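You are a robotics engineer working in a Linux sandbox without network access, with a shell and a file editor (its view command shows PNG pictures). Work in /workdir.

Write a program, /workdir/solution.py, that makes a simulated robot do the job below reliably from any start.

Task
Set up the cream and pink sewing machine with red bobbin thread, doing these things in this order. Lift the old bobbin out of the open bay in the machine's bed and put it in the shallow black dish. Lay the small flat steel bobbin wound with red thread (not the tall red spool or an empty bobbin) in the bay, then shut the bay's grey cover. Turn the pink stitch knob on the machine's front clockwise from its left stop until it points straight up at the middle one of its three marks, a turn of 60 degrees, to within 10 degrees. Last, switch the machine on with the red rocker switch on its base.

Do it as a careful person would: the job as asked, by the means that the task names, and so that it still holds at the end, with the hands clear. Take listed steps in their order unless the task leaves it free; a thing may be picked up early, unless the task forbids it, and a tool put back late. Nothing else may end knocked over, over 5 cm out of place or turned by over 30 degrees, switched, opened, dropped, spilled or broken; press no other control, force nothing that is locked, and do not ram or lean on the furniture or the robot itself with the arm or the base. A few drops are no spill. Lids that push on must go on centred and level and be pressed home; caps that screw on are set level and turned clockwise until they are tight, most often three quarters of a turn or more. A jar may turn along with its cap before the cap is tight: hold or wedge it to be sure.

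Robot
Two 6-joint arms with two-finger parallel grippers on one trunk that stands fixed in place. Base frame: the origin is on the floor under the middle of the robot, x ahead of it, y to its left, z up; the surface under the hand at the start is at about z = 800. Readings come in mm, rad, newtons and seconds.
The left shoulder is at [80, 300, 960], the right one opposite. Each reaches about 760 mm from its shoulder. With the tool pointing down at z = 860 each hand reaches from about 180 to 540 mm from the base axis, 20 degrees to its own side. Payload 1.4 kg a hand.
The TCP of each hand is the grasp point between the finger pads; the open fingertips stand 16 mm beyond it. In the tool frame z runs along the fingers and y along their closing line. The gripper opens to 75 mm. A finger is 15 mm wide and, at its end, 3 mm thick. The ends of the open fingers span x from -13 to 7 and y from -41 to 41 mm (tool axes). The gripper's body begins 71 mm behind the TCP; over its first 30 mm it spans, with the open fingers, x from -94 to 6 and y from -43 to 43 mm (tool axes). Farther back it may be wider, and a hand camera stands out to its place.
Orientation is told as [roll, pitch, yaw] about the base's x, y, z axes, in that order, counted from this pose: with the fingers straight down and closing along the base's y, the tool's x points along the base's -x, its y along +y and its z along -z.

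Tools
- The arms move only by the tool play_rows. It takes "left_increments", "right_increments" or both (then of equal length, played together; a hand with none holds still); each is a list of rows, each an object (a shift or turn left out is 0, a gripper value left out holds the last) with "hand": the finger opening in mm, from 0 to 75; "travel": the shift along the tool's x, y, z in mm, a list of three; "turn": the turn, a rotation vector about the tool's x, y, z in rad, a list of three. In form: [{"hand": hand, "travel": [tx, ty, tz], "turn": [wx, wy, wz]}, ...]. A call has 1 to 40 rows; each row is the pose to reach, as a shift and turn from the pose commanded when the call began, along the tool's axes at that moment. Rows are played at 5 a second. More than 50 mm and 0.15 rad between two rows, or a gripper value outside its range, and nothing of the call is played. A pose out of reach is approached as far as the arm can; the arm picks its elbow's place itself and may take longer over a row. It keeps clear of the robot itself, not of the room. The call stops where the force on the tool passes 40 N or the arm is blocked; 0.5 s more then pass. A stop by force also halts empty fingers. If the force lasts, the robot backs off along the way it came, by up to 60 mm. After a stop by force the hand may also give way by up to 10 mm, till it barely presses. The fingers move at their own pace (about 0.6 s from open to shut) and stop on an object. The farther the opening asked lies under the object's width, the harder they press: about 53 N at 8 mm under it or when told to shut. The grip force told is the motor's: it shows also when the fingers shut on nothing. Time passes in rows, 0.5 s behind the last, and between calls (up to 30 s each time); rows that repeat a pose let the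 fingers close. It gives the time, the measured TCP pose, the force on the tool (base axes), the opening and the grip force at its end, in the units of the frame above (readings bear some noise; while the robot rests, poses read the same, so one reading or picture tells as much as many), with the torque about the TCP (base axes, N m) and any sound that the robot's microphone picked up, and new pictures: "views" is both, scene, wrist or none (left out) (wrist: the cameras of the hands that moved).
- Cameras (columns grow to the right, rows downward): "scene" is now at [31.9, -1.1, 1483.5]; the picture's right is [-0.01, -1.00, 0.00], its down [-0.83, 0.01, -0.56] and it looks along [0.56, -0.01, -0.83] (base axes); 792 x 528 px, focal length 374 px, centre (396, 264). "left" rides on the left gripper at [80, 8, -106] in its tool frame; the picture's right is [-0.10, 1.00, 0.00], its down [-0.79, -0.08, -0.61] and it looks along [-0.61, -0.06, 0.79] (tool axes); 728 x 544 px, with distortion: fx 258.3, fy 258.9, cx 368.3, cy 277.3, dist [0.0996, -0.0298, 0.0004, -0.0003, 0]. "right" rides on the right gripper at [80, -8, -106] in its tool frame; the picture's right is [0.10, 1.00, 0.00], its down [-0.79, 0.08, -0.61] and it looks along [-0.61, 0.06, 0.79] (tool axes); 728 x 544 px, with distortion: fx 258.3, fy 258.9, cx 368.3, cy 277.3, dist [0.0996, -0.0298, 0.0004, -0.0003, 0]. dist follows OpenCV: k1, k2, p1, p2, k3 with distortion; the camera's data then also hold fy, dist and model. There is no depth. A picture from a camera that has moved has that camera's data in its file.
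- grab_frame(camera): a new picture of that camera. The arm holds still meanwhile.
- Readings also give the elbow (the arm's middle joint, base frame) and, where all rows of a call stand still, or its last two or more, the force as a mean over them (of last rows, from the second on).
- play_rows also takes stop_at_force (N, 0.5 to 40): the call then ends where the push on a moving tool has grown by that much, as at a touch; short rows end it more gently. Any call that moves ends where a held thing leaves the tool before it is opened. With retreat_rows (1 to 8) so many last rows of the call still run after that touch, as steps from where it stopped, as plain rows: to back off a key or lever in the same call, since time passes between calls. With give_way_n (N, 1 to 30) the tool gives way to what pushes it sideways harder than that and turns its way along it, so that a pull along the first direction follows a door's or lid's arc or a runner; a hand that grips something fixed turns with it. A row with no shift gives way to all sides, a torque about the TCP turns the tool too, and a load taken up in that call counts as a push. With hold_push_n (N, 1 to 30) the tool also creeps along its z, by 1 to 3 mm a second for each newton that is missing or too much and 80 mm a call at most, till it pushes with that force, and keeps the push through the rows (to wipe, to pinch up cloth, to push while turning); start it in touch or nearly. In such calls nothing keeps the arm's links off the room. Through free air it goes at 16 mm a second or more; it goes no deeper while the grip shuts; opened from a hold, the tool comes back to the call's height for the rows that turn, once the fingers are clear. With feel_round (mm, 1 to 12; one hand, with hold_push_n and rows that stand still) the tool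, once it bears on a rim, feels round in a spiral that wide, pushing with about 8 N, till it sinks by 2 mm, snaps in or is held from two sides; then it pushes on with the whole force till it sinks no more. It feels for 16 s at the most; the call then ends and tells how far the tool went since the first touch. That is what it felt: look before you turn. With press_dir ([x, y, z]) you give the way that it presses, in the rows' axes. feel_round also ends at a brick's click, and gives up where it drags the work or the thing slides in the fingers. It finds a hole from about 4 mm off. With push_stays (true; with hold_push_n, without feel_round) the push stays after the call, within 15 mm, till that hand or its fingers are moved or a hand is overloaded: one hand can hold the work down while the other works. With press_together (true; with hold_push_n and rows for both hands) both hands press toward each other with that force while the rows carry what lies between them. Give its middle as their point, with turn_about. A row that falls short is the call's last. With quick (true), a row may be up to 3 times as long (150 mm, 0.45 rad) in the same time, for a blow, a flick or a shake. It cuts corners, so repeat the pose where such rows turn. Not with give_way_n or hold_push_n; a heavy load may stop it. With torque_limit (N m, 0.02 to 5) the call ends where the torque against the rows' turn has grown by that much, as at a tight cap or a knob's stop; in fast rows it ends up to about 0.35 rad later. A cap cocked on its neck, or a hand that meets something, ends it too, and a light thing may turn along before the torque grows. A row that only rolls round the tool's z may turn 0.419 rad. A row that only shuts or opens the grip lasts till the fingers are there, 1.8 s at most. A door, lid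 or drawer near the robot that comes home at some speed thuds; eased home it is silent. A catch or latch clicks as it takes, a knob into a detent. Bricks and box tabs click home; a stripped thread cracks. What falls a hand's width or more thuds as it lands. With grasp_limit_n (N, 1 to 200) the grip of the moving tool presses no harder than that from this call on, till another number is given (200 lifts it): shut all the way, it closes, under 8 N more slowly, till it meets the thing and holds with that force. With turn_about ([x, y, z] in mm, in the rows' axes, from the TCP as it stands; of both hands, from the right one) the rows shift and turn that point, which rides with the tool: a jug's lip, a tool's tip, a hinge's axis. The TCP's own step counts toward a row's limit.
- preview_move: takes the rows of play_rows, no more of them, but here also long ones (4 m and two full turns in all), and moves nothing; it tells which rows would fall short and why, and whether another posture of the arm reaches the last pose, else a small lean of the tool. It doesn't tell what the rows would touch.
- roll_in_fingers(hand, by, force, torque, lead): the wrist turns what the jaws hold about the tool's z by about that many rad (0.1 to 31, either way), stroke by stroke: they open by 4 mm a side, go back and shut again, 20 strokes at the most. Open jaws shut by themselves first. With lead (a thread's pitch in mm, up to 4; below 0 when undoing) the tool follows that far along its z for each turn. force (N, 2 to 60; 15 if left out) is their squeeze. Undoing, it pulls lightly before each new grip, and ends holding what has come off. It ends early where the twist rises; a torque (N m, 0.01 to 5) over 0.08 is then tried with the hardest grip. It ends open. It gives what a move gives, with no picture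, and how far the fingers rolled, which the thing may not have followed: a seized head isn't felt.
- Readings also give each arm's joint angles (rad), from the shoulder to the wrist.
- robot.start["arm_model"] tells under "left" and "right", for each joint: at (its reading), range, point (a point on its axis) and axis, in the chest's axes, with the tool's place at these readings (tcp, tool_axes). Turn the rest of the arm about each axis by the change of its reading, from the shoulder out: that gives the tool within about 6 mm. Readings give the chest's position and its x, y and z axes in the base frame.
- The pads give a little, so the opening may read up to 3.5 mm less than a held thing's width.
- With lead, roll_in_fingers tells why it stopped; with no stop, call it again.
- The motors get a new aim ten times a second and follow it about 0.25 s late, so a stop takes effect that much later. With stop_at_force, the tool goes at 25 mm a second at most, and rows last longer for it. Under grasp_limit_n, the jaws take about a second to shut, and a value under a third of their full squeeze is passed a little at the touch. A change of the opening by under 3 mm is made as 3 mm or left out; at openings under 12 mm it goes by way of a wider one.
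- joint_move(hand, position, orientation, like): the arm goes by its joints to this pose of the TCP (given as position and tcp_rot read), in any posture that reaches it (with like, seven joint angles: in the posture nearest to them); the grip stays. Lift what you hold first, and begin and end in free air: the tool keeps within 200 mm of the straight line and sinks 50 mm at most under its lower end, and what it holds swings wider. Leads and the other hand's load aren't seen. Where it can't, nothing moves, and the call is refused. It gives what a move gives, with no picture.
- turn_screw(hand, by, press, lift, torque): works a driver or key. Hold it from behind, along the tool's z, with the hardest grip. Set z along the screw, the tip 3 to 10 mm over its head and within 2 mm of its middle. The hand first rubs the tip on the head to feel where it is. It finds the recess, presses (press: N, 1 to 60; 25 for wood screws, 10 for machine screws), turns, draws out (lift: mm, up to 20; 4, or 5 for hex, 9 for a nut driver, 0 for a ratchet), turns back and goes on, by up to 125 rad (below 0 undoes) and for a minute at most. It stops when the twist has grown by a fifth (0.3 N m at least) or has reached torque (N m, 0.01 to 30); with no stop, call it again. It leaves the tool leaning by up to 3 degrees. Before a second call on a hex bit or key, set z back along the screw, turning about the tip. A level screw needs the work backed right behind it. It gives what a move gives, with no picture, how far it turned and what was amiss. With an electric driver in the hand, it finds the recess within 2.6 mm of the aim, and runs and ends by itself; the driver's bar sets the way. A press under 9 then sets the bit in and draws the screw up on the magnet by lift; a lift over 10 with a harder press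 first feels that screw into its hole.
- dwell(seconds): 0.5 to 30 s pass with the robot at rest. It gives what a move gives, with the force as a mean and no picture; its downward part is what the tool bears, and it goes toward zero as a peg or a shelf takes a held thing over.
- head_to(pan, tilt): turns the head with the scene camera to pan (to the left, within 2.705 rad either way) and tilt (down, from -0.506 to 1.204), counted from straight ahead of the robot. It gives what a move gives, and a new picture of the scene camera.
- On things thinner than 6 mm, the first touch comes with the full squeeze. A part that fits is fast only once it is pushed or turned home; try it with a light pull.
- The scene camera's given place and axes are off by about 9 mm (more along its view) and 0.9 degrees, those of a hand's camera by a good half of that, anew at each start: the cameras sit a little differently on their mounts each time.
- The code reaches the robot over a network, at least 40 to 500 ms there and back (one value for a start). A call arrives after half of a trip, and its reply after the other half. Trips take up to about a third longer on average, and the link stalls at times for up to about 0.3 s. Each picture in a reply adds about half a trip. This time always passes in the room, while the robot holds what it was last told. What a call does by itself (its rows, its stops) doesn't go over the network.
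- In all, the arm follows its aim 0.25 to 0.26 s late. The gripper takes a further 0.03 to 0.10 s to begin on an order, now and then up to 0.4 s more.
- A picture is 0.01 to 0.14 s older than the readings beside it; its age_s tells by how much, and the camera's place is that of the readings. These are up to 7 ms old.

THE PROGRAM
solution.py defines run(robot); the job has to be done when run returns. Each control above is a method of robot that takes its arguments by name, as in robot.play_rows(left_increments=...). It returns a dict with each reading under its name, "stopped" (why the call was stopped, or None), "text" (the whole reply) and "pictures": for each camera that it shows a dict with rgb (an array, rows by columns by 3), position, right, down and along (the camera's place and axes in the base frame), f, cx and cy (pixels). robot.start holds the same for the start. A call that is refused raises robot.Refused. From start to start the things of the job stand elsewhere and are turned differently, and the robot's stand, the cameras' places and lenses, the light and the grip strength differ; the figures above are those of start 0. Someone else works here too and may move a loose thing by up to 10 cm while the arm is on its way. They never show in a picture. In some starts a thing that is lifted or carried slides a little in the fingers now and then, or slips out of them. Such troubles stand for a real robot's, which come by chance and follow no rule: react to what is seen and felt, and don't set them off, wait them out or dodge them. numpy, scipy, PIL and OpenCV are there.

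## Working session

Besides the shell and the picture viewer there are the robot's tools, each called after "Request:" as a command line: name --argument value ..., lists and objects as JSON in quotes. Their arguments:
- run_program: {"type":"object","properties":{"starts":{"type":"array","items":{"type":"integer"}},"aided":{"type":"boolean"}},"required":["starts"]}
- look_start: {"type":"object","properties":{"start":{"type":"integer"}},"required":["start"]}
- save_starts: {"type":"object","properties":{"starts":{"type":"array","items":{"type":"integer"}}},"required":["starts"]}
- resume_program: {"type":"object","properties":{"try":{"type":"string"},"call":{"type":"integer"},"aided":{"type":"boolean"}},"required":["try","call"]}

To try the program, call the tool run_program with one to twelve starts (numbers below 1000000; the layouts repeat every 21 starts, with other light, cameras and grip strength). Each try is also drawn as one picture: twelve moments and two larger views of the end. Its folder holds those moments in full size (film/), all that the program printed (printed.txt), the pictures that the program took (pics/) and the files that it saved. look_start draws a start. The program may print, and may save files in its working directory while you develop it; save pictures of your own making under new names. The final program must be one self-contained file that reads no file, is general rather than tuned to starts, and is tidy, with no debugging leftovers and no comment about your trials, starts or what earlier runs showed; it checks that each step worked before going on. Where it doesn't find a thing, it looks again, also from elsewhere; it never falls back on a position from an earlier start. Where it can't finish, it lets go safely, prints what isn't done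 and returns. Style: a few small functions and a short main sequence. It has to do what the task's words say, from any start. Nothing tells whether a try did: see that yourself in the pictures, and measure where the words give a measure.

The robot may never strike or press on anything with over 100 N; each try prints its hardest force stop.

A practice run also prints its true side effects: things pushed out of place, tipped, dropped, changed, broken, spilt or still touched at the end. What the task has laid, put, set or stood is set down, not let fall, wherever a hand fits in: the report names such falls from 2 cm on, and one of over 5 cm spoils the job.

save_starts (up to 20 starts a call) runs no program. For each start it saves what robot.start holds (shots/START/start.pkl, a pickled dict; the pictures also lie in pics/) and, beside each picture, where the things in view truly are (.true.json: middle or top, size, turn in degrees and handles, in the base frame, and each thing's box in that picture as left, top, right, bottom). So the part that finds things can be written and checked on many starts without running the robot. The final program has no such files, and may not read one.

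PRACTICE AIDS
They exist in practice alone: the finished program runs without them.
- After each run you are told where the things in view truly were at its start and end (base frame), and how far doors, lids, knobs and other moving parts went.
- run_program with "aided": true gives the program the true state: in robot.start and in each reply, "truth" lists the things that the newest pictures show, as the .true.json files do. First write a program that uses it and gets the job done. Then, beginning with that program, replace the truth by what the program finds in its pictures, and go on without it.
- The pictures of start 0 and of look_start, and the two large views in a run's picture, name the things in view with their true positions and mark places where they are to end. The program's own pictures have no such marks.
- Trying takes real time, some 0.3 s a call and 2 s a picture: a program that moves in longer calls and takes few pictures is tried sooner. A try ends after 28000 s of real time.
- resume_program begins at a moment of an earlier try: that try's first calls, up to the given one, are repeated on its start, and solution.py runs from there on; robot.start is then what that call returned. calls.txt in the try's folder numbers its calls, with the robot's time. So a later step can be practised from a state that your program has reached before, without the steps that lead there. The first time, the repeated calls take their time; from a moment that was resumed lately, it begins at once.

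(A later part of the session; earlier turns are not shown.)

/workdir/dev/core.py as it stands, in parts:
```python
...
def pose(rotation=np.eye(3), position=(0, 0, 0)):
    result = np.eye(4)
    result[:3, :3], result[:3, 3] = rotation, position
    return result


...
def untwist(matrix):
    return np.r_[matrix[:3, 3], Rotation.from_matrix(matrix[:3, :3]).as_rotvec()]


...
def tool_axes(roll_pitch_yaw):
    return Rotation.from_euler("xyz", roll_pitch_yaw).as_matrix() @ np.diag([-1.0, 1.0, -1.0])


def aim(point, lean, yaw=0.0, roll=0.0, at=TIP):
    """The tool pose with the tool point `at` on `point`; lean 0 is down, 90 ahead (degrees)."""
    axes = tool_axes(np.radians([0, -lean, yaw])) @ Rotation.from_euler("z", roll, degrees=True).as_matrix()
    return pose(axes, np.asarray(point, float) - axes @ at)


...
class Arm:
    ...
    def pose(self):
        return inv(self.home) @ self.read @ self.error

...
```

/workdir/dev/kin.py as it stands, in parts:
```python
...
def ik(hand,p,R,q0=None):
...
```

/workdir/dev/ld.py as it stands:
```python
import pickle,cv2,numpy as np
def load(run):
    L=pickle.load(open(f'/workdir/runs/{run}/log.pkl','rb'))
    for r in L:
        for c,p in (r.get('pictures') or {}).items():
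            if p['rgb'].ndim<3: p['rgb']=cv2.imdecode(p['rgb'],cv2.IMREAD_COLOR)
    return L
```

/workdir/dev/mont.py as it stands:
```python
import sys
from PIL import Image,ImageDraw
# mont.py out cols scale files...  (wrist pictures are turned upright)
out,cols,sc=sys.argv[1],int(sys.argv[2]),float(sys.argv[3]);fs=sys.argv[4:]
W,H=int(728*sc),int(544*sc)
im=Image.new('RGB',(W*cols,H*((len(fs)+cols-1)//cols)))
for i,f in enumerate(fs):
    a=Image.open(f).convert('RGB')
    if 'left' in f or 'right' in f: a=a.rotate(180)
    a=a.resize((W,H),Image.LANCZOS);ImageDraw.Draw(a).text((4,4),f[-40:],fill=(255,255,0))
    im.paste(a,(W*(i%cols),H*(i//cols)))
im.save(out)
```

```bash
cd /workdir; cat runs/006_start0/trace.txt; ls runs/006_start0 runs/006_start0/pics; cd dev; python -c "
from ld import *
L=load('006_start0')
for r in L:
    if r['n'] in (12,16,17,18,19,22,24,26): print(r['n'],r['call'],r.get('text'));print()
"
```

```text
1 r 2.8 tip [ 339.  -429.4  929.9] lag [ 0.9 -0.6  0. ] F [ 1.8 -1.   1.5] gap 75.0 
2 l 5.6 tip [339.9 330.2 931.3] lag [-0.1 -0.1 -1.4] F [ 2.2 -1.2  0.5] gap 75.0 
3 l 6.3 tip [339.9 330.2 931.2] lag [-0.1 -0.1 -1.3] F [ 1.6 -0.1  2.1] gap 75.0 
4 r 7.2 tip [ 338.9 -429.5  929.8] lag [ 1.  -0.5  0.1] F [ 0.4 -0.3  0.2] gap 75.0 
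cal True True
[629.5  39.2   0.    0.    0.    0. ]
6 l 12.8 tip [-109.2   21.1  933.3] lag [-0.8 -1.2 -3.3] F [-4.1  3.2 -1.2] gap 34.4 
7 l 13.6 tip [-109.2   21.1  933.3] lag [-0.8 -1.2 -3.3] F [-3.5  4.2 -0.6] gap 34.4 
7 l LOOK True tip [-123.7   17.6  938.8] moved [-14.5  -3.5   5.6] att [ -5.1 -44.    4.4] fit[640.0, 40.0, 849.0]t0 red[567.0, 83.0, 806.0]t0 cover=100.0 dial=0.0 switch=-12.0
8 l 16.0 tip [-17.3  -1.9 891. ] lag [2.2 1.8 4.1] F [ 4.2 -1.9  2.9] gap 34.4 
9 l 16.8 tip [-17.5  -1.1 888.5] lag [2.4 1.1 6.6] F [ 7.8 -4.2  0.6] gap 34.4 
9 l LOOK True tip [-19.4  -1.4 884.8] moved [-2.1  0.5 -6.2] att [  0.5 -42.6  -0.2] fit[640.0, 40.0, 849.0]t0 red[567.0, 83.0, 806.0]t0 cover=100.0 dial=0.0 switch=-12.0
dwell [-19.4  -1.2 884.8]
11 l 20.3 tip [ -4.8  -2.  897.9] lag [  9.    2.6 -16.4] F [-3.8  2.   1.2] gap 34.4 
12 l 21.1 tip [-11.9   3.  872.5] lag [ 21.1  -0.  -13.9] F [ 2.2 -1.9 -1.7] gap 34.4 
13 l 21.9 tip [ -9.2   2.1 870.4] lag [31.2 -2.  -9.5] F [-1.  -0.8 -0.3] gap 34.4 
14 l 22.6 tip [ -9.6   2.6 869.4] lag [41.8 -4.4 -3.9] F [-0.7 -0.1 -1.5] gap 34.4 
15 l 23.4 tip [ -0.8  -1.7 901. ] lag [ 44.4  -2.9 -30.4] F [-3.   1.1  3.2] gap 34.4 
16 l 24.1 tip [-11.7   3.4 868.1] lag [ 55.3  -6.3 -23.4] F [ 2.4 -0.7 -1.7] gap 34.4 
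17 l 24.9 tip [-11.1   4.5 864.6] lag [ 67.3 -10.5 -13. ] F [-0.7  0.1 -0.9] gap 34.4 
18 l 25.6 tip [ -1.6  -0.3 894.6] lag [ 70.6 -10.2 -32.8] F [-3.   2.1  1.9] gap 34.4 
19 l 26.4 tip [-10.9   5.1 862. ] lag [ 81.  -15.1 -19.7] F [ 3.5 -1.4 -4.3] gap 34.4 
20 l 27.2 tip [ -9.3   4.6 860.2] lag [ 79.5 -14.7 -18. ] F [ 2.5 -0.9 -2.9] gap 34.4 
20 l LOOK True tip [  0.2  -0.2 868.3] moved [11.1 -5.2  6.3] att [  0.2 -42.3  -0.3] fit[640.0, 40.0, 849.0]t0 red[567.0, 83.0, 806.0]t0 cover=100.0 dial=0.0 switch=-12.0
21 l 28.4 tip [  0.6  -0.6 873.7] lag [ 80.  -14.  -16.7] F [ 2.7 -1.3 -3.9] gap 34.4 
22 l 29.6 tip [  3.2  -0.9 892.2] lag [ 78.  -13.2 -33.9] F [-10.    5.3  -1.7] gap 34.4 
23 l 30.7 tip [  1.2   0.  869.7] lag [ 76.9 -13.2 -28.5] F [ 5.  -1.9  0. ] gap 34.4 
24 l 31.9 tip [  0.4   0.2 873.5] lag [ 77.8 -13.4 -27. ] F [ 2.7 -1.6  0.4] gap 34.4 
25 l 33.1 tip [  2.9  -0.4 888.8] lag [ 76.  -13.1 -40.7] F [-5.5  3.2  1.2] gap 34.4 
26 l 34.2 tip [ -0.2   0.1 867.1] lag [ 76.3 -13.2 -32.7] F [ 3.2 -2.7  0.4] gap 34.2 
27 l 35.4 tip [  3.1  -0.5 881.5] lag [ 74.7 -12.6 -39.2] F [-1.7  0.1  0.6] gap 34.4 
28 l 36.7 tip [ -1.3   0.6 864.8] lag [ 76.5 -13.3 -28.9] F [-10.5   6.1  -1.7] gap 34.4 
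29 l 37.5 tip [  0.7  -0.3 869.4] lag [ 74.6 -12.4 -33.5] F [ 2.5 -1.2  0.7] gap 34.4 
29 l LOOK True tip [ -9.4   5.9 861. ] moved [-8.1  5.3 -3.8] att [  0.4 -42.   -0.4] fit[640.0, 40.0, 849.0]t0 red[567.0, 83.0, 806.0]t0 cover=100.0 dial=0.0 switch=-12.0
30 l 38.3 tip [ -5.6   4.4 873.7] lag [ 81.7 -16.7 -39.8] F [-5.3  2.9  1.1] gap 34.4 
31 l 39.1 tip [ -4.5   3.3 870. ] lag [ 86.6 -20.  -49.2] F [-5.5  2.   1.9] gap 34.4 
32 l 39.9 tip [ -9.6   6.3 846.5] lag [ 95.7 -25.7 -41.7] F [ 1.4 -0.2 -0.9] gap 34.4 
33 l 41.0 tip [ -0.3   1.3 841.2] lag [ 97.1 -26.9 -35.1] F [ 1.4 -0.5 -2.6] gap 34.4 
34 l 41.8 tip [ -0.3   1.3 841.2] lag [ 98.5 -28.1 -31.3] F [ 1.8 -2.  -2.9] gap 34.4 
35 l 42.9 tip [ -1.3   1.8 845.5] lag [100.9 -29.8 -31.8] F [ 1.2 -0.4 -1.2] gap 34.4 
36 l 43.7 tip [ -1.3   1.8 845.5] lag [100.9 -29.8 -31.8] F [ 2.6 -0.6 -1.8] gap 34.4 
36 l LOOK True tip [  3.8  -0.1 846.5] moved [ 5.1 -1.9  1. ] att [  0.2 -42.7  -0.2] fit[640.0, 40.0, 849.0]t0 red[567.0, 83.0, 806.0]t0 cover=100.0 dial=0.0 switch=-12.0
37 l 46.5 tip [  8.5  -1.5 855.9] lag [ 96.6 -28.5 -41.4] F [-1.1  1.2 -0.5] gap 0.0 
38 l 47.3 tip [  8.5  -1.5 856. ] lag [ 96.6 -28.5 -41.5] F [-1.   1.5 -0.2] gap 0.0 
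38 l LOOK True tip [  7.7  -0.5 856.6] moved [-0.7  1.1  0.7] att [ -0.6 -44.5   0.7] fit[638.0, 38.0, 849.0]t0 red[567.0, 83.0, 806.0]t0 cover=100.0 dial=0.0 switch=-12.0
39 l 48.5 tip [  3.1   0.5 856.8] lag [ 94.4 -29.2 -47.1] F [-1.   0.6  0.3] gap 0.0 
40 l 49.7 tip [ -1.3   1.9 859.1] lag [ 96.7 -31.  -48. ] F [-3.4  1.9  1.3] gap 0.0 
41 l 50.4 tip [ -1.3   1.8 859.2] lag [ 99.3 -32.7 -41.3] F [-3.9  1.9  1.1] gap 0.0 
42 l 51.2 tip [  2.1   0.4 869.5] lag [ 99.5 -33.1 -31. ] F [-3.9  2.3  1.3] gap 0.0 
43 l 51.9 tip [ -0.9   1.7 863.7] lag [102.3 -34.2 -25.1] F [-2.9  2.1  1.3] gap 0.0 
43 l LOOK True tip [  4.3   0.3 864.9] moved [ 2.2 -0.1 -4.5] att [  0.1 -43.    0.1] fit[638.0, 38.0, 849.0]t0 red[567.0, 83.0, 806.0]t0 cover=100.0 dial=0.0 switch=-12.0
44 l 55.2 tip [-183.1   31.5  892.9] lag [103.3 -31.2  -7.9] F [ 2.9 -2.5 -0.2] gap 0.0 
45 l 55.9 tip [-183.1   31.5  892.8] lag [103.3 -31.2  -7.8] F [ 4.5 -2.5  0.1] gap 0.0 
45 l LOOK True tip [-190.6   31.6  893.7] moved [-7.5  0.1  0.8] att [  0.7 -43.8  -1.1] fit[637.0, 38.0, 849.0]t0 red[567.0, 83.0, 806.0]t0 cover=100.0 dial=0.0 switch=-12.0
46 l 59.2 tip [-306.8 -135.1  866.8] lag [107.1 -34.5  -7.1] F [-1.6  5.4 -0.2] gap 0.0 
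47 l 59.9 tip [-306.8 -135.2  866.8] lag [107.1 -34.4  -7.1] F [-2.2  5.   0. ] gap 0.0 
47 l LOOK True tip [-314.7 -137.   860.3] moved [-7.9 -1.9 -6.5] att [ -0.1 -43.7  -0.9] fit[637.0, 38.0, 849.0]t0 red[567.0, 83.0, 806.0]t0 cover=100.0 dial=0.0 switch=-12.0
48 l 62.3 tip [-200.  -168.9  832.8] lag [107.2 -34.3 -12.8] F [-5.6  8.6  0. ] gap 0.0 
49 l 63.5 tip [-200.  -171.2  816.2] lag [106.2 -33.1 -14. ] F [-2.2  3.3  0.4] gap 0.0 
50 l 64.7 tip [-199.  -170.4  806.9] lag [104.7 -33.  -12.8] F [ 2.2 -2.2  0.6] gap 0.0 
51 l 65.8 tip [-200.5 -170.   804.5] lag [105.  -33.  -12.2] F [ 0.6 -2.4 -0.1] gap 0.0 
52 l 66.6 tip [-200.5 -170.   804.4] lag [105.  -33.  -12.1] F [ 0.4 -1.9  0.9] gap 0.0 
52 l LOOK True tip [-200.8 -171.3  807.6] moved [-0.3 -1.3  3.1] att [ -0.3 -42.6  -0.2] fit[637.0, 38.0, 849.0]t0 red[567.0, 83.0, 806.0]t0 cover=100.0 dial=0.0 switch=-12.0
53 l 67.8 tip [-201.  -171.4  807.5] lag [105.2 -32.8 -12. ] F [-1.7  1.7  1.4] gap 34.0 
54 l 70.3 tip [-305.8 -136.3  880.1] lag [106.1 -33.2  -0.5] F [ 2.  -4.9 -1. ] gap 34.0 
55 l 71.1 tip [-305.8 -136.3  880.1] lag [106.1 -33.2  -0.5] F [ 2.1 -4.8 -0.2] gap 34.0 
55 l LOOK True tip [-305.2 -134.9  877.5] moved [ 0.6  1.4 -2.7] att [  1.2 -44.2  -1.1] fit[637.0, 38.0, 849.0]t0 red[567.0, 83.0, 806.0]t0 cover=100.0 dial=0.0 switch=-12.0
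269 43 0 left hand would fall short: row 1 (row 1: the arm would meet the robot's body; short by 90.0 mm and 0.017 rad; no clear posture reaches the last pose from here)
269 30 0 left hand would fall short: row 1 (row 1: the arm would meet the robot's body; short by 37.0 mm and 0.035 rad; no clear posture reaches the last pose from here)
269 43 -40 left hand would fall short: row 1 (row 1: the arm would meet the robot's body; short by 85.0 mm and 0.244 rad; no clear posture reaches the last pose from here)
300 43 0 left hand would fall short: row 1 (row 1: the arm would meet the robot's body; short by 81.0 mm and 0.035 rad; no clear posture reaches the last pose from here; it does with the tool turned by [-0.262, 0.384, -0.262] rad about the base axes)
300 30 0 every row is in reach
300 43 -40 left hand would fall short: row 1 (row 1: the arm would meet the robot's body; short by 74.0 mm and 0.227 rad; no clear posture reaches the last pose from here)
330 43 0 left hand would fall short: row 1 (row 1: the arm would meet the robot's body; short by 72.0 mm and 0.035 rad; no clear posture reaches the last pose from here; it does with the tool turned by [0.0, 0.262, 0.0] rad about the base axes)
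330 30 0 every row is in reach
330 43 -40 left hand would fall short: row 1 (row 1: the arm would meet the robot's body; short by 67.0 mm and 0.227 rad; no clear posture reaches the last pose from here; it does with the tool turned by [0.175, 0.192, 0.0] rad about the base axes)
runs/006_start0:
calls.txt
film
film.png
log.pkl
pics
printed.txt
solution.py
trace.txt

runs/006_start0/pics:
000_left.json
000_left.png
000_right.json
000_right.png
000_scene.json
000_scene.png
004_left.json
004_left.png
005_right.json
005_right.png
006_scene.json
006_scene.png
008_left.json
008_left.png
011_left.json
011_left.png
024_left.json
024_left.png
035_left.json
035_left.png
043_left.json
043_left.png
045_left.json
045_left.png
051_left.json
051_left.png
054_left.json
054_left.png
056_left.json
056_left.png
062_left.json
062_left.png
066_left.json
066_left.png
12 play_rows t: 21.1
left_position: [628.3, 45.2, 886.7]
left_tcp_rot: [0.094, -0.705, -0.078]
left_wrist_force: [2.2, -1.9, -1.7]
left_torque: [0.07, 0.06, 0.04]
left_finger_gap: 34.4
left_grip_force: 0.1
left_joint angles: [0.492, 1.279, 0.0, 0.271, 0.962, 1.923, 0.332]
left_elbow: [300.2, 170.9, 1036.0]
left hand out of reach, approached as far as the arm can: row 1 (row 1: the arm is stretched; short by 8.0 mm and 0.017 rad)
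right_position: [332.7, -429.6, 945.8]
right_tcp_rot: [0.002, -0.726, -0.003]
right_wrist_force: [1.6, -0.9, 1.4]
right_torque: [0.03, 0.07, -0.07]
right_finger_gap: 75.0
right_grip_force: 0.1
right_joint angles: [-0.586, -0.293, 0.0, 2.32, 0.476, 1.196, -0.457]
right_elbow: [13.1, -269.0, 1213.0]
left joints allow a turn about the tool's z of: [0.0, -0.175]
chest position: [0.0, 0.1, 960.0]
chest axes: [[1.0, 0.0, 0.0], [0.0, 1.0, 0.0], [0.0, 0.0, 1.0]]
head pan, tilt: [0.052, 0.901]

16 play_rows t: 24.1
left_position: [628.7, 45.6, 882.2]
left_tcp_rot: [0.086, -0.695, -0.079]
left_wrist_force: [2.4, -0.7, -1.7]
left_torque: [0.0, 0.09, -0.01]
left_finger_gap: 34.4
left_grip_force: 0.1
left_joint angles: [0.487, 1.29, 0.0, 0.262, 0.965, 1.909, 0.33]
left_elbow: [302.1, 172.1, 1033.1]
left hand out of reach, approached as far as the arm can: row 1 (row 1: the arm is stretched; short by 6.0 mm and 0.017 rad)
right_position: [332.7, -429.6, 945.7]
right_tcp_rot: [0.002, -0.726, -0.003]
right_wrist_force: [1.9, -0.2, 0.3]
right_torque: [0.03, 0.04, -0.03]
right_finger_gap: 75.0
right_grip_force: 0.1
right_joint angles: [-0.586, -0.293, 0.0, 2.32, 0.476, 1.196, -0.457]
right_elbow: [13.1, -269.0, 1213.0]
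left joints allow a turn about the tool's z of: [0.0, -1.745]
chest position: [0.0, 0.1, 960.0]
chest axes: [[1.0, 0.0, 0.0], [0.0, 1.0, 0.0], [0.0, 0.0, 1.0]]
head pan, tilt: [0.052, 0.901]

17 play_rows t: 24.9
left_position: [629.3, 46.7, 878.6]
left_tcp_rot: [0.085, -0.692, -0.077]
left_wrist_force: [-0.7, 0.1, -0.9]
left_torque: [0.04, 0.05, 0.07]
left_finger_gap: 34.4
left_grip_force: 0.1
left_joint angles: [0.485, 1.288, 0.0, 0.279, 0.953, 1.908, 0.33]
left_elbow: [302.1, 172.0, 1033.8]
left hand out of reach, approached as far as the arm can: row 1 (row 1: the arm is stretched; short by 13.0 mm and 0.017 rad)
right_position: [332.7, -429.6, 945.7]
right_tcp_rot: [0.002, -0.726, -0.003]
right_wrist_force: [0.8, -0.7, 1.0]
right_torque: [0.02, 0.03, -0.02]
right_finger_gap: 75.0
right_grip_force: 0.1
right_joint angles: [-0.586, -0.293, 0.0, 2.32, 0.476, 1.196, -0.457]
right_elbow: [13.1, -269.0, 1213.0]
left joints allow a turn about the tool's z of: [0.0, -1.745]
chest position: [0.0, 0.1, 960.0]
chest axes: [[1.0, 0.0, 0.0], [0.0, 1.0, 0.0], [0.0, 0.0, 1.0]]
head pan, tilt: [0.052, 0.901]

18 play_rows t: 25.6
left_position: [637.8, 42.4, 909.2]
left_tcp_rot: [0.044, -0.763, -0.049]
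left_wrist_force: [-3.0, 2.1, 1.9]
left_torque: [-0.07, -0.06, -0.04]
left_finger_gap: 34.4
left_grip_force: 0.0
left_joint angles: [0.485, 1.246, 0.0, 0.276, 0.922, 1.909, 0.33]
left_elbow: [299.2, 174.1, 1044.0]
left hand out of reach, approached as far as the arm can: row 1 (row 1: the arm is stretched; short by 14.0 mm and 0.017 rad)
right_position: [332.6, -429.6, 945.5]
right_tcp_rot: [0.002, -0.726, -0.003]
right_wrist_force: [1.0, -0.4, 0.5]
right_torque: [0.02, 0.07, -0.03]
right_finger_gap: 75.0
right_grip_force: 0.2
right_joint angles: [-0.586, -0.293, 0.0, 2.32, 0.476, 1.196, -0.457]
right_elbow: [13.1, -269.0, 1213.0]
left joints allow a turn about the tool's z of: [0.0, -1.745]
chest position: [0.0, 0.1, 960.0]
chest axes: [[1.0, 0.0, 0.0], [0.0, 1.0, 0.0], [0.0, 0.0, 1.0]]
head pan, tilt: [0.052, 0.901]

19 play_rows t: 26.4
left_position: [629.6, 47.2, 876.0]
left_tcp_rot: [0.089, -0.689, -0.079]
left_wrist_force: [3.5, -1.4, -4.3]
left_torque: [0.01, 0.11, 0.04]
left_finger_gap: 34.4
left_grip_force: 0.0
left_joint angles: [0.485, 1.302, 0.0, 0.26, 0.962, 1.909, 0.33]
left_elbow: [303.0, 171.9, 1029.9]
left hand out of reach, approached as far as the arm can: row 1 (row 1: the arm is stretched; short by 7.0 mm and 0.017 rad)
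right_position: [332.6, -429.6, 945.5]
right_tcp_rot: [0.002, -0.726, -0.003]
right_wrist_force: [1.6, -0.3, 0.7]
right_torque: [0.06, 0.1, -0.03]
right_finger_gap: 75.0
right_grip_force: 0.1
right_joint angles: [-0.586, -0.293, 0.0, 2.32, 0.476, 1.196, -0.457]
right_elbow: [13.1, -269.0, 1213.0]
left joints allow a turn about the tool's z of: [0.0, -1.745]
chest position: [0.0, 0.1, 960.0]
chest axes: [[1.0, 0.0, 0.0], [0.0, 1.0, 0.0], [0.0, 0.0, 1.0]]
head pan, tilt: [0.052, 0.901]

22 play_rows t: 29.6
left_position: [633.8, 46.2, 898.1]
left_tcp_rot: [0.063, -0.743, -0.058]
left_wrist_force: [-10.0, 5.3, -1.7]
left_mean force: [2.35, -1.76, -1.37]
left_torque: [-0.07, -0.1, 0.0]
left_finger_gap: 34.4
left_grip_force: 0.1
left_joint angles: [0.485, 1.166, 0.0, 0.469, 0.829, 1.915, 0.33]
left_elbow: [291.8, 178.0, 1063.9]
right_position: [332.6, -429.6, 945.4]
right_tcp_rot: [0.002, -0.726, -0.003]
right_wrist_force: [1.4, 0.7, 1.3]
right_mean force: [1.16, -0.37, 0.46]
right_torque: [0.01, 0.03, -0.07]
right_finger_gap: 75.0
right_grip_force: 0.1
right_joint angles: [-0.586, -0.293, 0.0, 2.32, 0.476, 1.196, -0.457]
right_elbow: [13.1, -269.0, 1213.0]
left joints allow a turn about the tool's z of: [0.175, -1.745]
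chest position: [0.0, 0.1, 960.0]
chest axes: [[1.0, 0.0, 0.0], [0.0, 1.0, 0.0], [0.0, 0.0, 1.0]]
head pan, tilt: [0.052, 0.901]

24 play_rows t: 31.9
left_position: [631.2, 47.2, 879.5]
left_tcp_rot: [0.086, -0.702, -0.07]
left_wrist_force: [2.7, -1.6, 0.4]
left_mean force: [1.22, -0.94, -0.21]
left_torque: [0.03, 0.06, -0.04]
left_finger_gap: 34.4
left_grip_force: 0.2
left_joint angles: [0.485, 1.269, 0.0, 0.318, 0.925, 1.915, 0.333]
left_elbow: [301.2, 173.0, 1038.0]
right_position: [332.6, -429.6, 945.4]
right_tcp_rot: [0.002, -0.726, -0.003]
right_wrist_force: [1.3, -0.4, 0.7]
right_mean force: [1.14, -0.16, 0.67]
right_torque: [0.04, 0.07, -0.03]
right_finger_gap: 75.0
right_grip_force: 0.2
right_joint angles: [-0.586, -0.293, 0.0, 2.32, 0.476, 1.196, -0.457]
right_elbow: [13.1, -269.0, 1213.0]
left joints allow a turn about the tool's z of: [0.0, -1.745]
chest position: [0.0, 0.1, 960.0]
chest axes: [[1.0, 0.0, 0.0], [0.0, 1.0, 0.0], [0.0, 0.0, 1.0]]
head pan, tilt: [0.052, 0.901]

26 play_rows t: 34.2
left_position: [630.7, 47.1, 873.1]
left_tcp_rot: [0.091, -0.695, -0.075]
left_wrist_force: [3.2, -2.7, 0.4]
left_mean force: [-1.03, 0.56, -0.19]
left_torque: [0.02, 0.0, -0.04]
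left_finger_gap: 34.2
left_grip_force: 0.1
left_joint angles: [0.485, 1.272, 0.0, 0.335, 0.911, 1.915, 0.332]
left_elbow: [300.9, 173.1, 1038.1]
right_position: [332.5, -429.6, 945.4]
right_tcp_rot: [0.002, -0.726, -0.003]
right_wrist_force: [2.0, 0.3, 1.9]
right_mean force: [1.33, -0.3, 0.4]
right_torque: [0.03, 0.08, -0.09]
right_finger_gap: 75.0
right_grip_force: 0.1
right_joint angles: [-0.586, -0.293, 0.0, 2.32, 0.476, 1.196, -0.459]
right_elbow: [13.1, -269.0, 1213.0]
left joints allow a turn about the tool's z of: [0.0, -1.745]
chest position: [0.0, 0.1, 960.0]
chest axes: [[1.0, 0.0, 0.0], [0.0, 1.0, 0.0], [0.0, 0.0, 1.0]]
head pan, tilt: [0.052, 0.901]
```

View /workdir/start0/pics/000_scene.png

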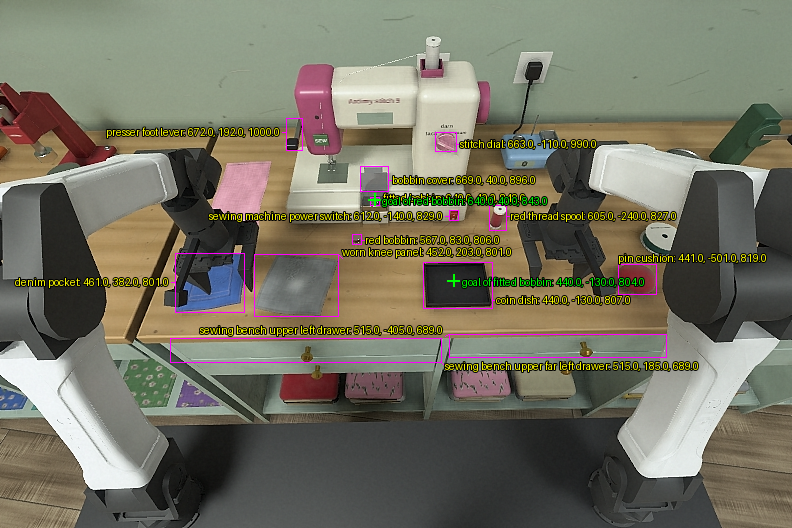

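```bash
cd /workdir/dev; cat > t5.py <<'E'
from core import *
from ld import load
import kin
np.set_printoptions(precision=1,suppress=True,linewidth=170)
L=load('006_start0')
model=L[0]['arm_model']
for k in ('at','range','point','axis'): print(k,np.round(model['left'][k],2).tolist())
print(model['left']['tcp'])
true_home=pose(position=[640,40,0])
prev=None
for r in L:
    q=r.get('left_joint angles') or r.get('left_joint_angles')
    if r.get('ok'):
        T=true_home@r['pose']
        rd=pose(tool_axes(r['left_tcp_rot']),r['left_position'])
        e=untwist(inv(rd)@T)
        qa,_=kin.ik('left',T[:3,3],T[:3,:3],q); qb,_=kin.ik('left',rd[:3,3],rd[:3,:3],q)
        print(r['n'],'age',r['pictures']['left'].get('age_s'),'err',e[:3],np.degrees(e[3:]),'dq mrad',(qa-qb)*1000,'last',(np.array(q)-prev)*1000,'q',np.round(q,2).tolist())
    if q is not None: prev=np.array(q)
for p in [(641,40,845),(641,40,875),(591,-10,845),(591,190,845),(541,-10,845)]:
    for lean,yaw in [(43,0),(48,0),(52,0),(55,0),(43,-12),(48,-12),(52,-12)]:
        T=aim(p,lean,yaw);q,e=kin.ik('left',T[:3,3],T[:3,:3]);print(p,lean,yaw,np.round(q,2).tolist(),round(e,1))
E
python t5.py
```

```text
at [-0.0, 0.47, 0.0, 1.62, 1.07, 1.57, -0.01]
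range [[-2.58, 3.02], [-1.54, 2.06], [0.0, 0.0], [0.03, 3.05], [-1.54, 1.54], [0.03, 3.11], [-2.06, 2.06]]
point [[60.0, 300.0, -40.9], [80.0, 300.1, 0.0], [80.0, 300.1, 0.0], [198.7, 300.6, 235.8], [441.4, 301.7, 167.0], [479.8, 301.9, 92.5], [439.8, 301.7, 57.8]]
axis [[0.0, 0.0, -1.0], [-0.0, 1.0, 0.0], [0.0, 0.0, 0.0], [-0.0, 1.0, 0.0], [-0.0, 1.0, 0.0], [1.0, 0.0, -0.01], [0.01, 0.0, 1.0]]
[393.9, 301.6, -72.6]
7 age 0.082 err [-0.5 -1.8 -6.9] [ 1.7 -1.2 -3. ] dq mrad [ -1.5 -46.2   0.   61.6 -50.5 -18.9  39.7] last [0. 0. 0. 0. 0. 0. 0.] q [0.57, 0.5, 0.0, 1.44, 0.53, 1.94, 0.44]
9 age 0.083 err [ 3.3 -2.4 -5.6] [ 1.7 -1.7 -2.8] dq mrad [   1.7 -149.9    0.   297.3 -187.1  -16.2   37.5] last [ 0.  2.  0.  7. -2.  0.  0.] q [0.5, 1.16, 0.0, 0.46, 0.88, 1.93, 0.35]
20 age 0.094 err [-9.4 -6.2 -6.1] [ 2.1 -2.3 -3.1] dq mrad [  -0.2 -120.9    0.   221.1 -153.2  -20.8   37.3] last [-2.  7.  0. -3. -9.  0.  0.] q [0.48, 1.31, 0.0, 0.26, 0.95, 1.91, 0.33]
29 age 0.091 err [ 4.  -0.9 -5.8] [ 1.9 -1.5 -2.9] dq mrad [  -2.2 -172.4    0.   344.1 -210.5  -24.3   35.7] last [  0.   4.   0. -23.   5.   0.   0.] q [0.48, 1.24, 0.0, 0.4, 0.87, 1.91, 0.33]
36 age 0.078 err [-0.5 -2.7 -3.1] [ 1.8 -1.4 -2.9] dq mrad [  -3.1 -165.5    0.   334.  -205.3  -24.    35.5] last [0. 0. 0. 0. 0. 0. 0.] q [0.48, 1.33, 0.0, 0.28, 0.88, 1.92, 0.33]
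38 age 0.103 err [-0.1 -1.7 -3.8] [ 1.9 -1.6 -3. ] dq mrad [  -3.7 -187.6    0.   379.  -232.2  -23.2   35.6] last [0. 0. 0. 0. 0. 0. 0.] q [0.48, 1.31, 0.0, 0.3, 0.85, 1.92, 0.33]
43 age 0.089 err [-5.1 -2.8 -1.6] [ 1.7 -1.5 -3. ] dq mrad [  -5.7 -107.9    0.   212.8 -144.1  -22.9   35.7] last [ 2. 11.  0. -5. 14.  0. -1.] q [0.49, 1.3, 0.0, 0.28, 0.91, 1.92, 0.33]
45 age 0.092 err [-0.2 -2.4 -7.1] [ 1.6 -0.9 -3.3] dq mrad [  1.8 -39.7   0.   42.  -31.5 -15.7  46.1] last [0. 0. 0. 1. 0. 0. 0.] q [0.65, 0.34, 0.0, 1.85, 0.33, 2.02, 0.44]
47 age 0.085 err [ 9.9 -4.5 -7.9] [ 2.1 -0.3 -3.5] dq mrad [ 23.  -40.4   0.   75.1 -59.1  -8.4  61.7] last [0. 0. 0. 0. 0. 0. 0.] q [1.13, 0.63, 0.0, 1.48, 0.66, 2.26, 0.94]
52 age 0.1 err [  7.8  -5.9 -10.6] [ 2.5 -0.2 -3.3] dq mrad [ 16.5 -71.6   0.  132.7 -91.9 -21.4  51.9] last [0. 0. 0. 2. 0. 0. 0.] q [0.96, 1.06, 0.0, 0.94, 0.68, 2.18, 0.76]
55 age 0.088 err [ 9.5 -4.5 -8. ] [ 2.  -0.2 -3.4] dq mrad [ 21.8 -41.5   0.   74.  -55.5 -10.5  60.1] last [0. 0. 0. 0. 0. 0. 0.] q [1.12, 0.63, 0.0, 1.41, 0.74, 2.27, 0.93]
(641, 40, 845) 43 0 [0.48, 1.13, 0.0, 0.7, 0.63, 1.89, 0.37] 0.0
(641, 40, 845) 48 0 [0.5, 1.02, 0.0, 0.96, 0.39, 1.93, 0.35] 0.0
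(641, 40, 845) 52 0 [0.51, 0.96, 0.0, 1.11, 0.23, 1.96, 0.33] 0.0
(641, 40, 845) 55 0 [0.51, 0.93, 0.0, 1.2, 0.11, 1.99, 0.31] 0.0
(641, 40, 845) 43 -12 [0.45, 1.06, 0.0, 0.83, 0.51, 1.74, 0.18] 0.0
(641, 40, 845) 48 -12 [0.46, 0.97, 0.0, 1.07, 0.29, 1.76, 0.17] 0.0
(641, 40, 845) 52 -12 [0.47, 0.92, 0.0, 1.21, 0.13, 1.77, 0.16] 0.0
(641, 40, 875) 43 0 [0.48, 1.15, 0.0, 0.54, 0.76, 1.89, 0.37] 0.0
(641, 40, 875) 48 0 [0.5, 1.0, 0.0, 0.88, 0.5, 1.93, 0.35] 0.0
(641, 40, 875) 52 0 [0.51, 0.93, 0.0, 1.04, 0.32, 1.96, 0.33] 0.0
(641, 40, 875) 55 0 [0.51, 0.89, 0.0, 1.15, 0.2, 1.99, 0.31] 0.0
(641, 40, 875) 43 -12 [0.45, 1.05, 0.0, 0.73, 0.62, 1.74, 0.18] 0.0
(641, 40, 875) 48 -12 [0.46, 0.94, 0.0, 1.0, 0.39, 1.76, 0.17] 0.0
(641, 40, 875) 52 -12 [0.47, 0.88, 0.0, 1.15, 0.22, 1.77, 0.16] 0.0
(591, -10, 845) 43 0 [0.61, 1.02, 0.0, 0.89, 0.57, 1.97, 0.47] 0.0
(591, -10, 845) 48 0 [0.63, 0.94, 0.0, 1.09, 0.38, 2.02, 0.45] 0.0
(591, -10, 845) 52 0 [0.64, 0.9, 0.0, 1.21, 0.23, 2.06, 0.43] 0.0
(591, -10, 845) 55 0 [0.65, 0.88, 0.0, 1.3, 0.12, 2.09, 0.41] 0.0
(591, -10, 845) 43 -12 [0.58, 0.96, 0.0, 1.03, 0.44, 1.82, 0.28] 0.0
(591, -10, 845) 48 -12 [0.59, 0.88, 0.0, 1.21, 0.24, 1.85, 0.26] 0.0
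(591, -10, 845) 52 -12 [0.6, 0.84, 0.0, 1.33, 0.09, 1.87, 0.25] 0.0
(591, 190, 845) 43 0 [0.24, 0.64, 0.0, 1.6, 0.17, 1.74, 0.18] 0.0
(591, 190, 845) 48 0 [0.25, 0.6, 0.0, 1.72, -0.0, 1.76, 0.17] 0.0
(591, 190, 845) 52 0 [0.26, 0.58, 0.0, 1.81, -0.14, 1.77, 0.16] 0.0
(591, 190, 845) 55 0 [0.26, 0.57, 0.0, 1.88, -0.24, 1.78, 0.15] 0.0
(591, 190, 845) 43 -12 [0.2, 0.63, 0.0, 1.62, 0.15, 1.57, -0.0] 0.0
(591, 190, 845) 48 -12 [0.2, 0.59, 0.0, 1.74, -0.03, 1.57, -0.0] 0.0
(591, 190, 845) 52 -12 [0.2, 0.57, 0.0, 1.83, -0.17, 1.57, -0.0] 0.0
(541, -10, 845) 43 0 [0.67, 0.83, 0.0, 1.25, 0.43, 2.01, 0.52] 0.0
(541, -10, 845) 48 0 [0.69, 0.78, 0.0, 1.39, 0.27, 2.06, 0.5] 0.0
(541, -10, 845) 52 0 [0.7, 0.75, 0.0, 1.49, 0.13, 2.1, 0.48] 0.0
(541, -10, 845) 55 0 [0.71, 0.73, 0.0, 1.55, 0.03, 2.13, 0.46] 0.0
(541, -10, 845) 43 -12 [0.64, 0.77, 0.0, 1.36, 0.3, 1.86, 0.32] 0.0
(541, -10, 845) 48 -12 [0.65, 0.72, 0.0, 1.5, 0.13, 1.89, 0.3] 0.0
(541, -10, 845) 52 -12 [0.66, 0.7, 0.0, 1.6, -0.01, 1.92, 0.29] 0.0
```

```bash
cd /workdir/dev; python - <<'E'
import json,glob
for s in range(21):
    t=json.load(open(glob.glob(f'/workdir/shots/{s}/pics/*scene.true.json')[0]))
    t=t if isinstance(t,list) else t.get('things',t)
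    d={x['name']:x for x in t}
    g=lambda n:(d[n].get('centre') or d[n].get('top')) if n in d else None
    print(s,'bay',g('fitted bobbin'),'red',g('red bobbin'),'dish',g('coin dish'),d.get('coin dish',{}).get('turn'),[n for n in d if n not in('fitted bobbin','red bobbin','coin dish','bobbin cover','stitch dial','sewing machine power switch','presser foot lever') and 'drawer' not in n])
print(d['red bobbin'],d['coin dish'])
E
```

```text
0 bay [640.0, 40.0, 849.0] red [567.0, 83.0, 806.0] dish [440.0, -130.0, 807.0] None ['bobbin bay', 'denim pocket', 'worn knee panel', 'pin cushion', 'red thread spool', 'empty bobbin']
1 bay [590.0, 90.0, 849.0] red [451.0, 51.0, 806.0] dish [390.0, -80.0, 807.0] None ['bobbin bay', 'worn knee panel', 'denim pocket', 'pin cushion', 'empty bobbin', 'red thread spool']
2 bay [540.0, -10.0, 849.0] red [415.0, -86.0, 806.0] dish [340.0, -180.0, 807.0] None ['bobbin bay', 'denim pocket', 'red thread spool', 'worn knee panel', 'empty bobbin', 'skirt hem panel']
3 bay [540.0, 40.0, 849.0] red [475.0, 88.0, 806.0] dish [340.0, -130.0, 807.0] None ['bobbin bay', 'denim pocket', 'red thread spool', 'worn knee panel', 'empty bobbin', 'pin cushion']
4 bay [540.0, 40.0, 849.0] red [282.0, 89.0, 806.0] dish [340.0, -130.0, 807.0] None ['bobbin bay', 'denim pocket', 'red thread spool', 'worn knee panel', 'empty bobbin', 'pin cushion']
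5 bay [540.0, 40.0, 849.0] red [412.0, 42.0, 806.0] dish [340.0, -130.0, 807.0] None ['bobbin bay', 'denim pocket', 'worn knee panel', 'red thread spool', 'empty bobbin', 'pin cushion']
6 bay [540.0, 40.0, 849.0] red [362.0, -10.0, 806.0] dish [340.0, -130.0, 807.0] None ['bobbin bay', 'denim pocket', 'red thread spool', 'worn knee panel', 'empty bobbin', 'pin cushion']
7 bay [540.0, -10.0, 849.0] red [405.0, 51.0, 806.0] dish [340.0, -180.0, 807.0] None ['bobbin bay', 'denim pocket', 'red thread spool', 'worn knee panel', 'empty bobbin', 'skirt hem panel']
8 bay [590.0, 190.0, 849.0] red [361.0, 221.0, 806.0] dish [390.0, 20.0, 804.0] None ['bobbin bay', 'pin cushion', 'worn knee panel', 'empty bobbin', 'stock ribbon reel', 'denim pocket', 'sewing machine sew key']
9 bay [540.0, 40.0, 849.0] red [416.0, 10.0, 806.0] dish [340.0, -130.0, 807.0] None ['bobbin bay', 'denim pocket', 'red thread spool', 'worn knee panel', 'empty bobbin', 'pin cushion']
10 bay [540.0, 40.0, 849.0] red [445.0, 80.0, 806.0] dish [340.0, -130.0, 807.0] None ['bobbin bay', 'denim pocket', 'worn knee panel', 'red thread spool', 'empty bobbin', 'pin cushion']
11 bay [540.0, -10.0, 849.0] red [336.0, -11.0, 806.0] dish [340.0, -180.0, 807.0] None ['bobbin bay', 'denim pocket', 'red thread spool', 'worn knee panel', 'empty bobbin', 'skirt hem panel']
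12 bay [540.0, 40.0, 849.0] red [455.0, 34.0, 806.0] dish [340.0, -130.0, 807.0] None ['bobbin bay', 'denim pocket', 'red thread spool', 'worn knee panel', 'empty bobbin', 'pin cushion']
13 bay [590.0, 40.0, 849.0] red [509.0, -37.0, 806.0] dish [390.0, -130.0, 807.0] None ['bobbin bay', 'denim pocket', 'worn knee panel', 'red thread spool', 'empty bobbin', 'pin cushion']
14 bay [540.0, -10.0, 849.0] red [315.0, 56.0, 806.0] dish [340.0, -180.0, 807.0] None ['bobbin bay', 'denim pocket', 'red thread spool', 'worn knee panel', 'empty bobbin', 'skirt hem panel', 'pin cushion']
15 bay [590.0, 90.0, 849.0] red [534.0, 118.0, 806.0] dish [390.0, -80.0, 807.0] None ['bobbin bay', 'worn knee panel', 'denim pocket', 'pin cushion', 'empty bobbin', 'red thread spool']
16 bay [540.0, 40.0, 849.0] red [390.0, 71.0, 806.0] dish [340.0, -130.0, 807.0] None ['bobbin bay', 'denim pocket', 'red thread spool', 'worn knee panel', 'empty bobbin', 'pin cushion']
17 bay [540.0, 40.0, 849.0] red [269.0, 30.0, 806.0] dish [340.0, -130.0, 807.0] None ['bobbin bay', 'denim pocket', 'red thread spool', 'worn knee panel', 'empty bobbin', 'pin cushion']
18 bay [540.0, 40.0, 849.0] red [405.0, 99.0, 806.0] dish [340.0, -130.0, 807.0] None ['bobbin bay', 'denim pocket', 'red thread spool', 'worn knee panel', 'empty bobbin', 'pin cushion']
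19 bay [590.0, 90.0, 849.0] red [325.0, 59.0, 806.0] dish [390.0, -80.0, 807.0] None ['bobbin bay', 'worn knee panel', 'denim pocket', 'pin cushion', 'empty bobbin', 'red thread spool']
20 bay [640.0, 40.0, 849.0] red [487.0, 1.0, 806.0] dish [440.0, -130.0, 807.0] None ['bobbin bay', 'denim pocket', 'worn knee panel', 'pin cushion', 'red thread spool', 'empty bobbin']
{'name': 'red bobbin', 'centre': [487.0, 1.0, 806.0], 'size': [21.0, 21.0, 12.0], 'yaw': 62.0, 'tilt': 0, 'foot_top_z': [800.0, 811.0], 'box': [291, 322, 301, 332]} {'name': 'coin dish', 'centre': [440.0, -130.0, 807.0], 'size': [130.0, 100.0, 14.0], 'yaw': 90.0, 'tilt': 0, 'foot_top_z': [800.0, 814.0], 'box': [322, 293, 388, 350]}
```

```bash
cd /workdir/dev; ls ../runs/004_start0/pics/*.png ../runs/004_start2/pics/*.png ../runs/004_start8/pics/*.png | xargs -n1 basename | tr '\n' ' '; P=../runs/006_start0/pics; python mont.py a.png 3 0.73 $P/008_left.png $P/011_left.png $P/035_left.png $P/043_left.png $P/054_left.png $P/056_left.png $P/062_left.png $P/066_left.png $P/004_left.png
```

```text
000_left.png 000_right.png 000_scene.png 001_scene.png 002_left.png 003_left.png 004_left.png 006_left.png 007_left.png 008_left.png 009_left.png 012_left.png 013_left.png 014_right.png 016_right.png 017_right.png 020_right.png 021_right.png 023_right.png 024_right.png 025_right.png 027_right.png 000_left.png 000_right.png 000_scene.png 001_scene.png 002_left.png 003_left.png 005_left.png 006_left.png 007_left.png 009_left.png 010_left.png 013_left.png 014_left.png 015_right.png 017_right.png 018_right.png 021_right.png 022_right.png 024_right.png 025_right.png 027_right.png 028_right.png 000_left.png 000_right.png 000_scene.png 001_scene.png 002_left.png 003_left.png 004_left.png 006_left.png 007_left.png 008_left.png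 009_left.png 012_left.png 013_left.png 014_right.png 016_right.png 017_right.png 020_right.png 022_right.png 023_right.png 024_right.png 026_right.png 027_right.png 
```

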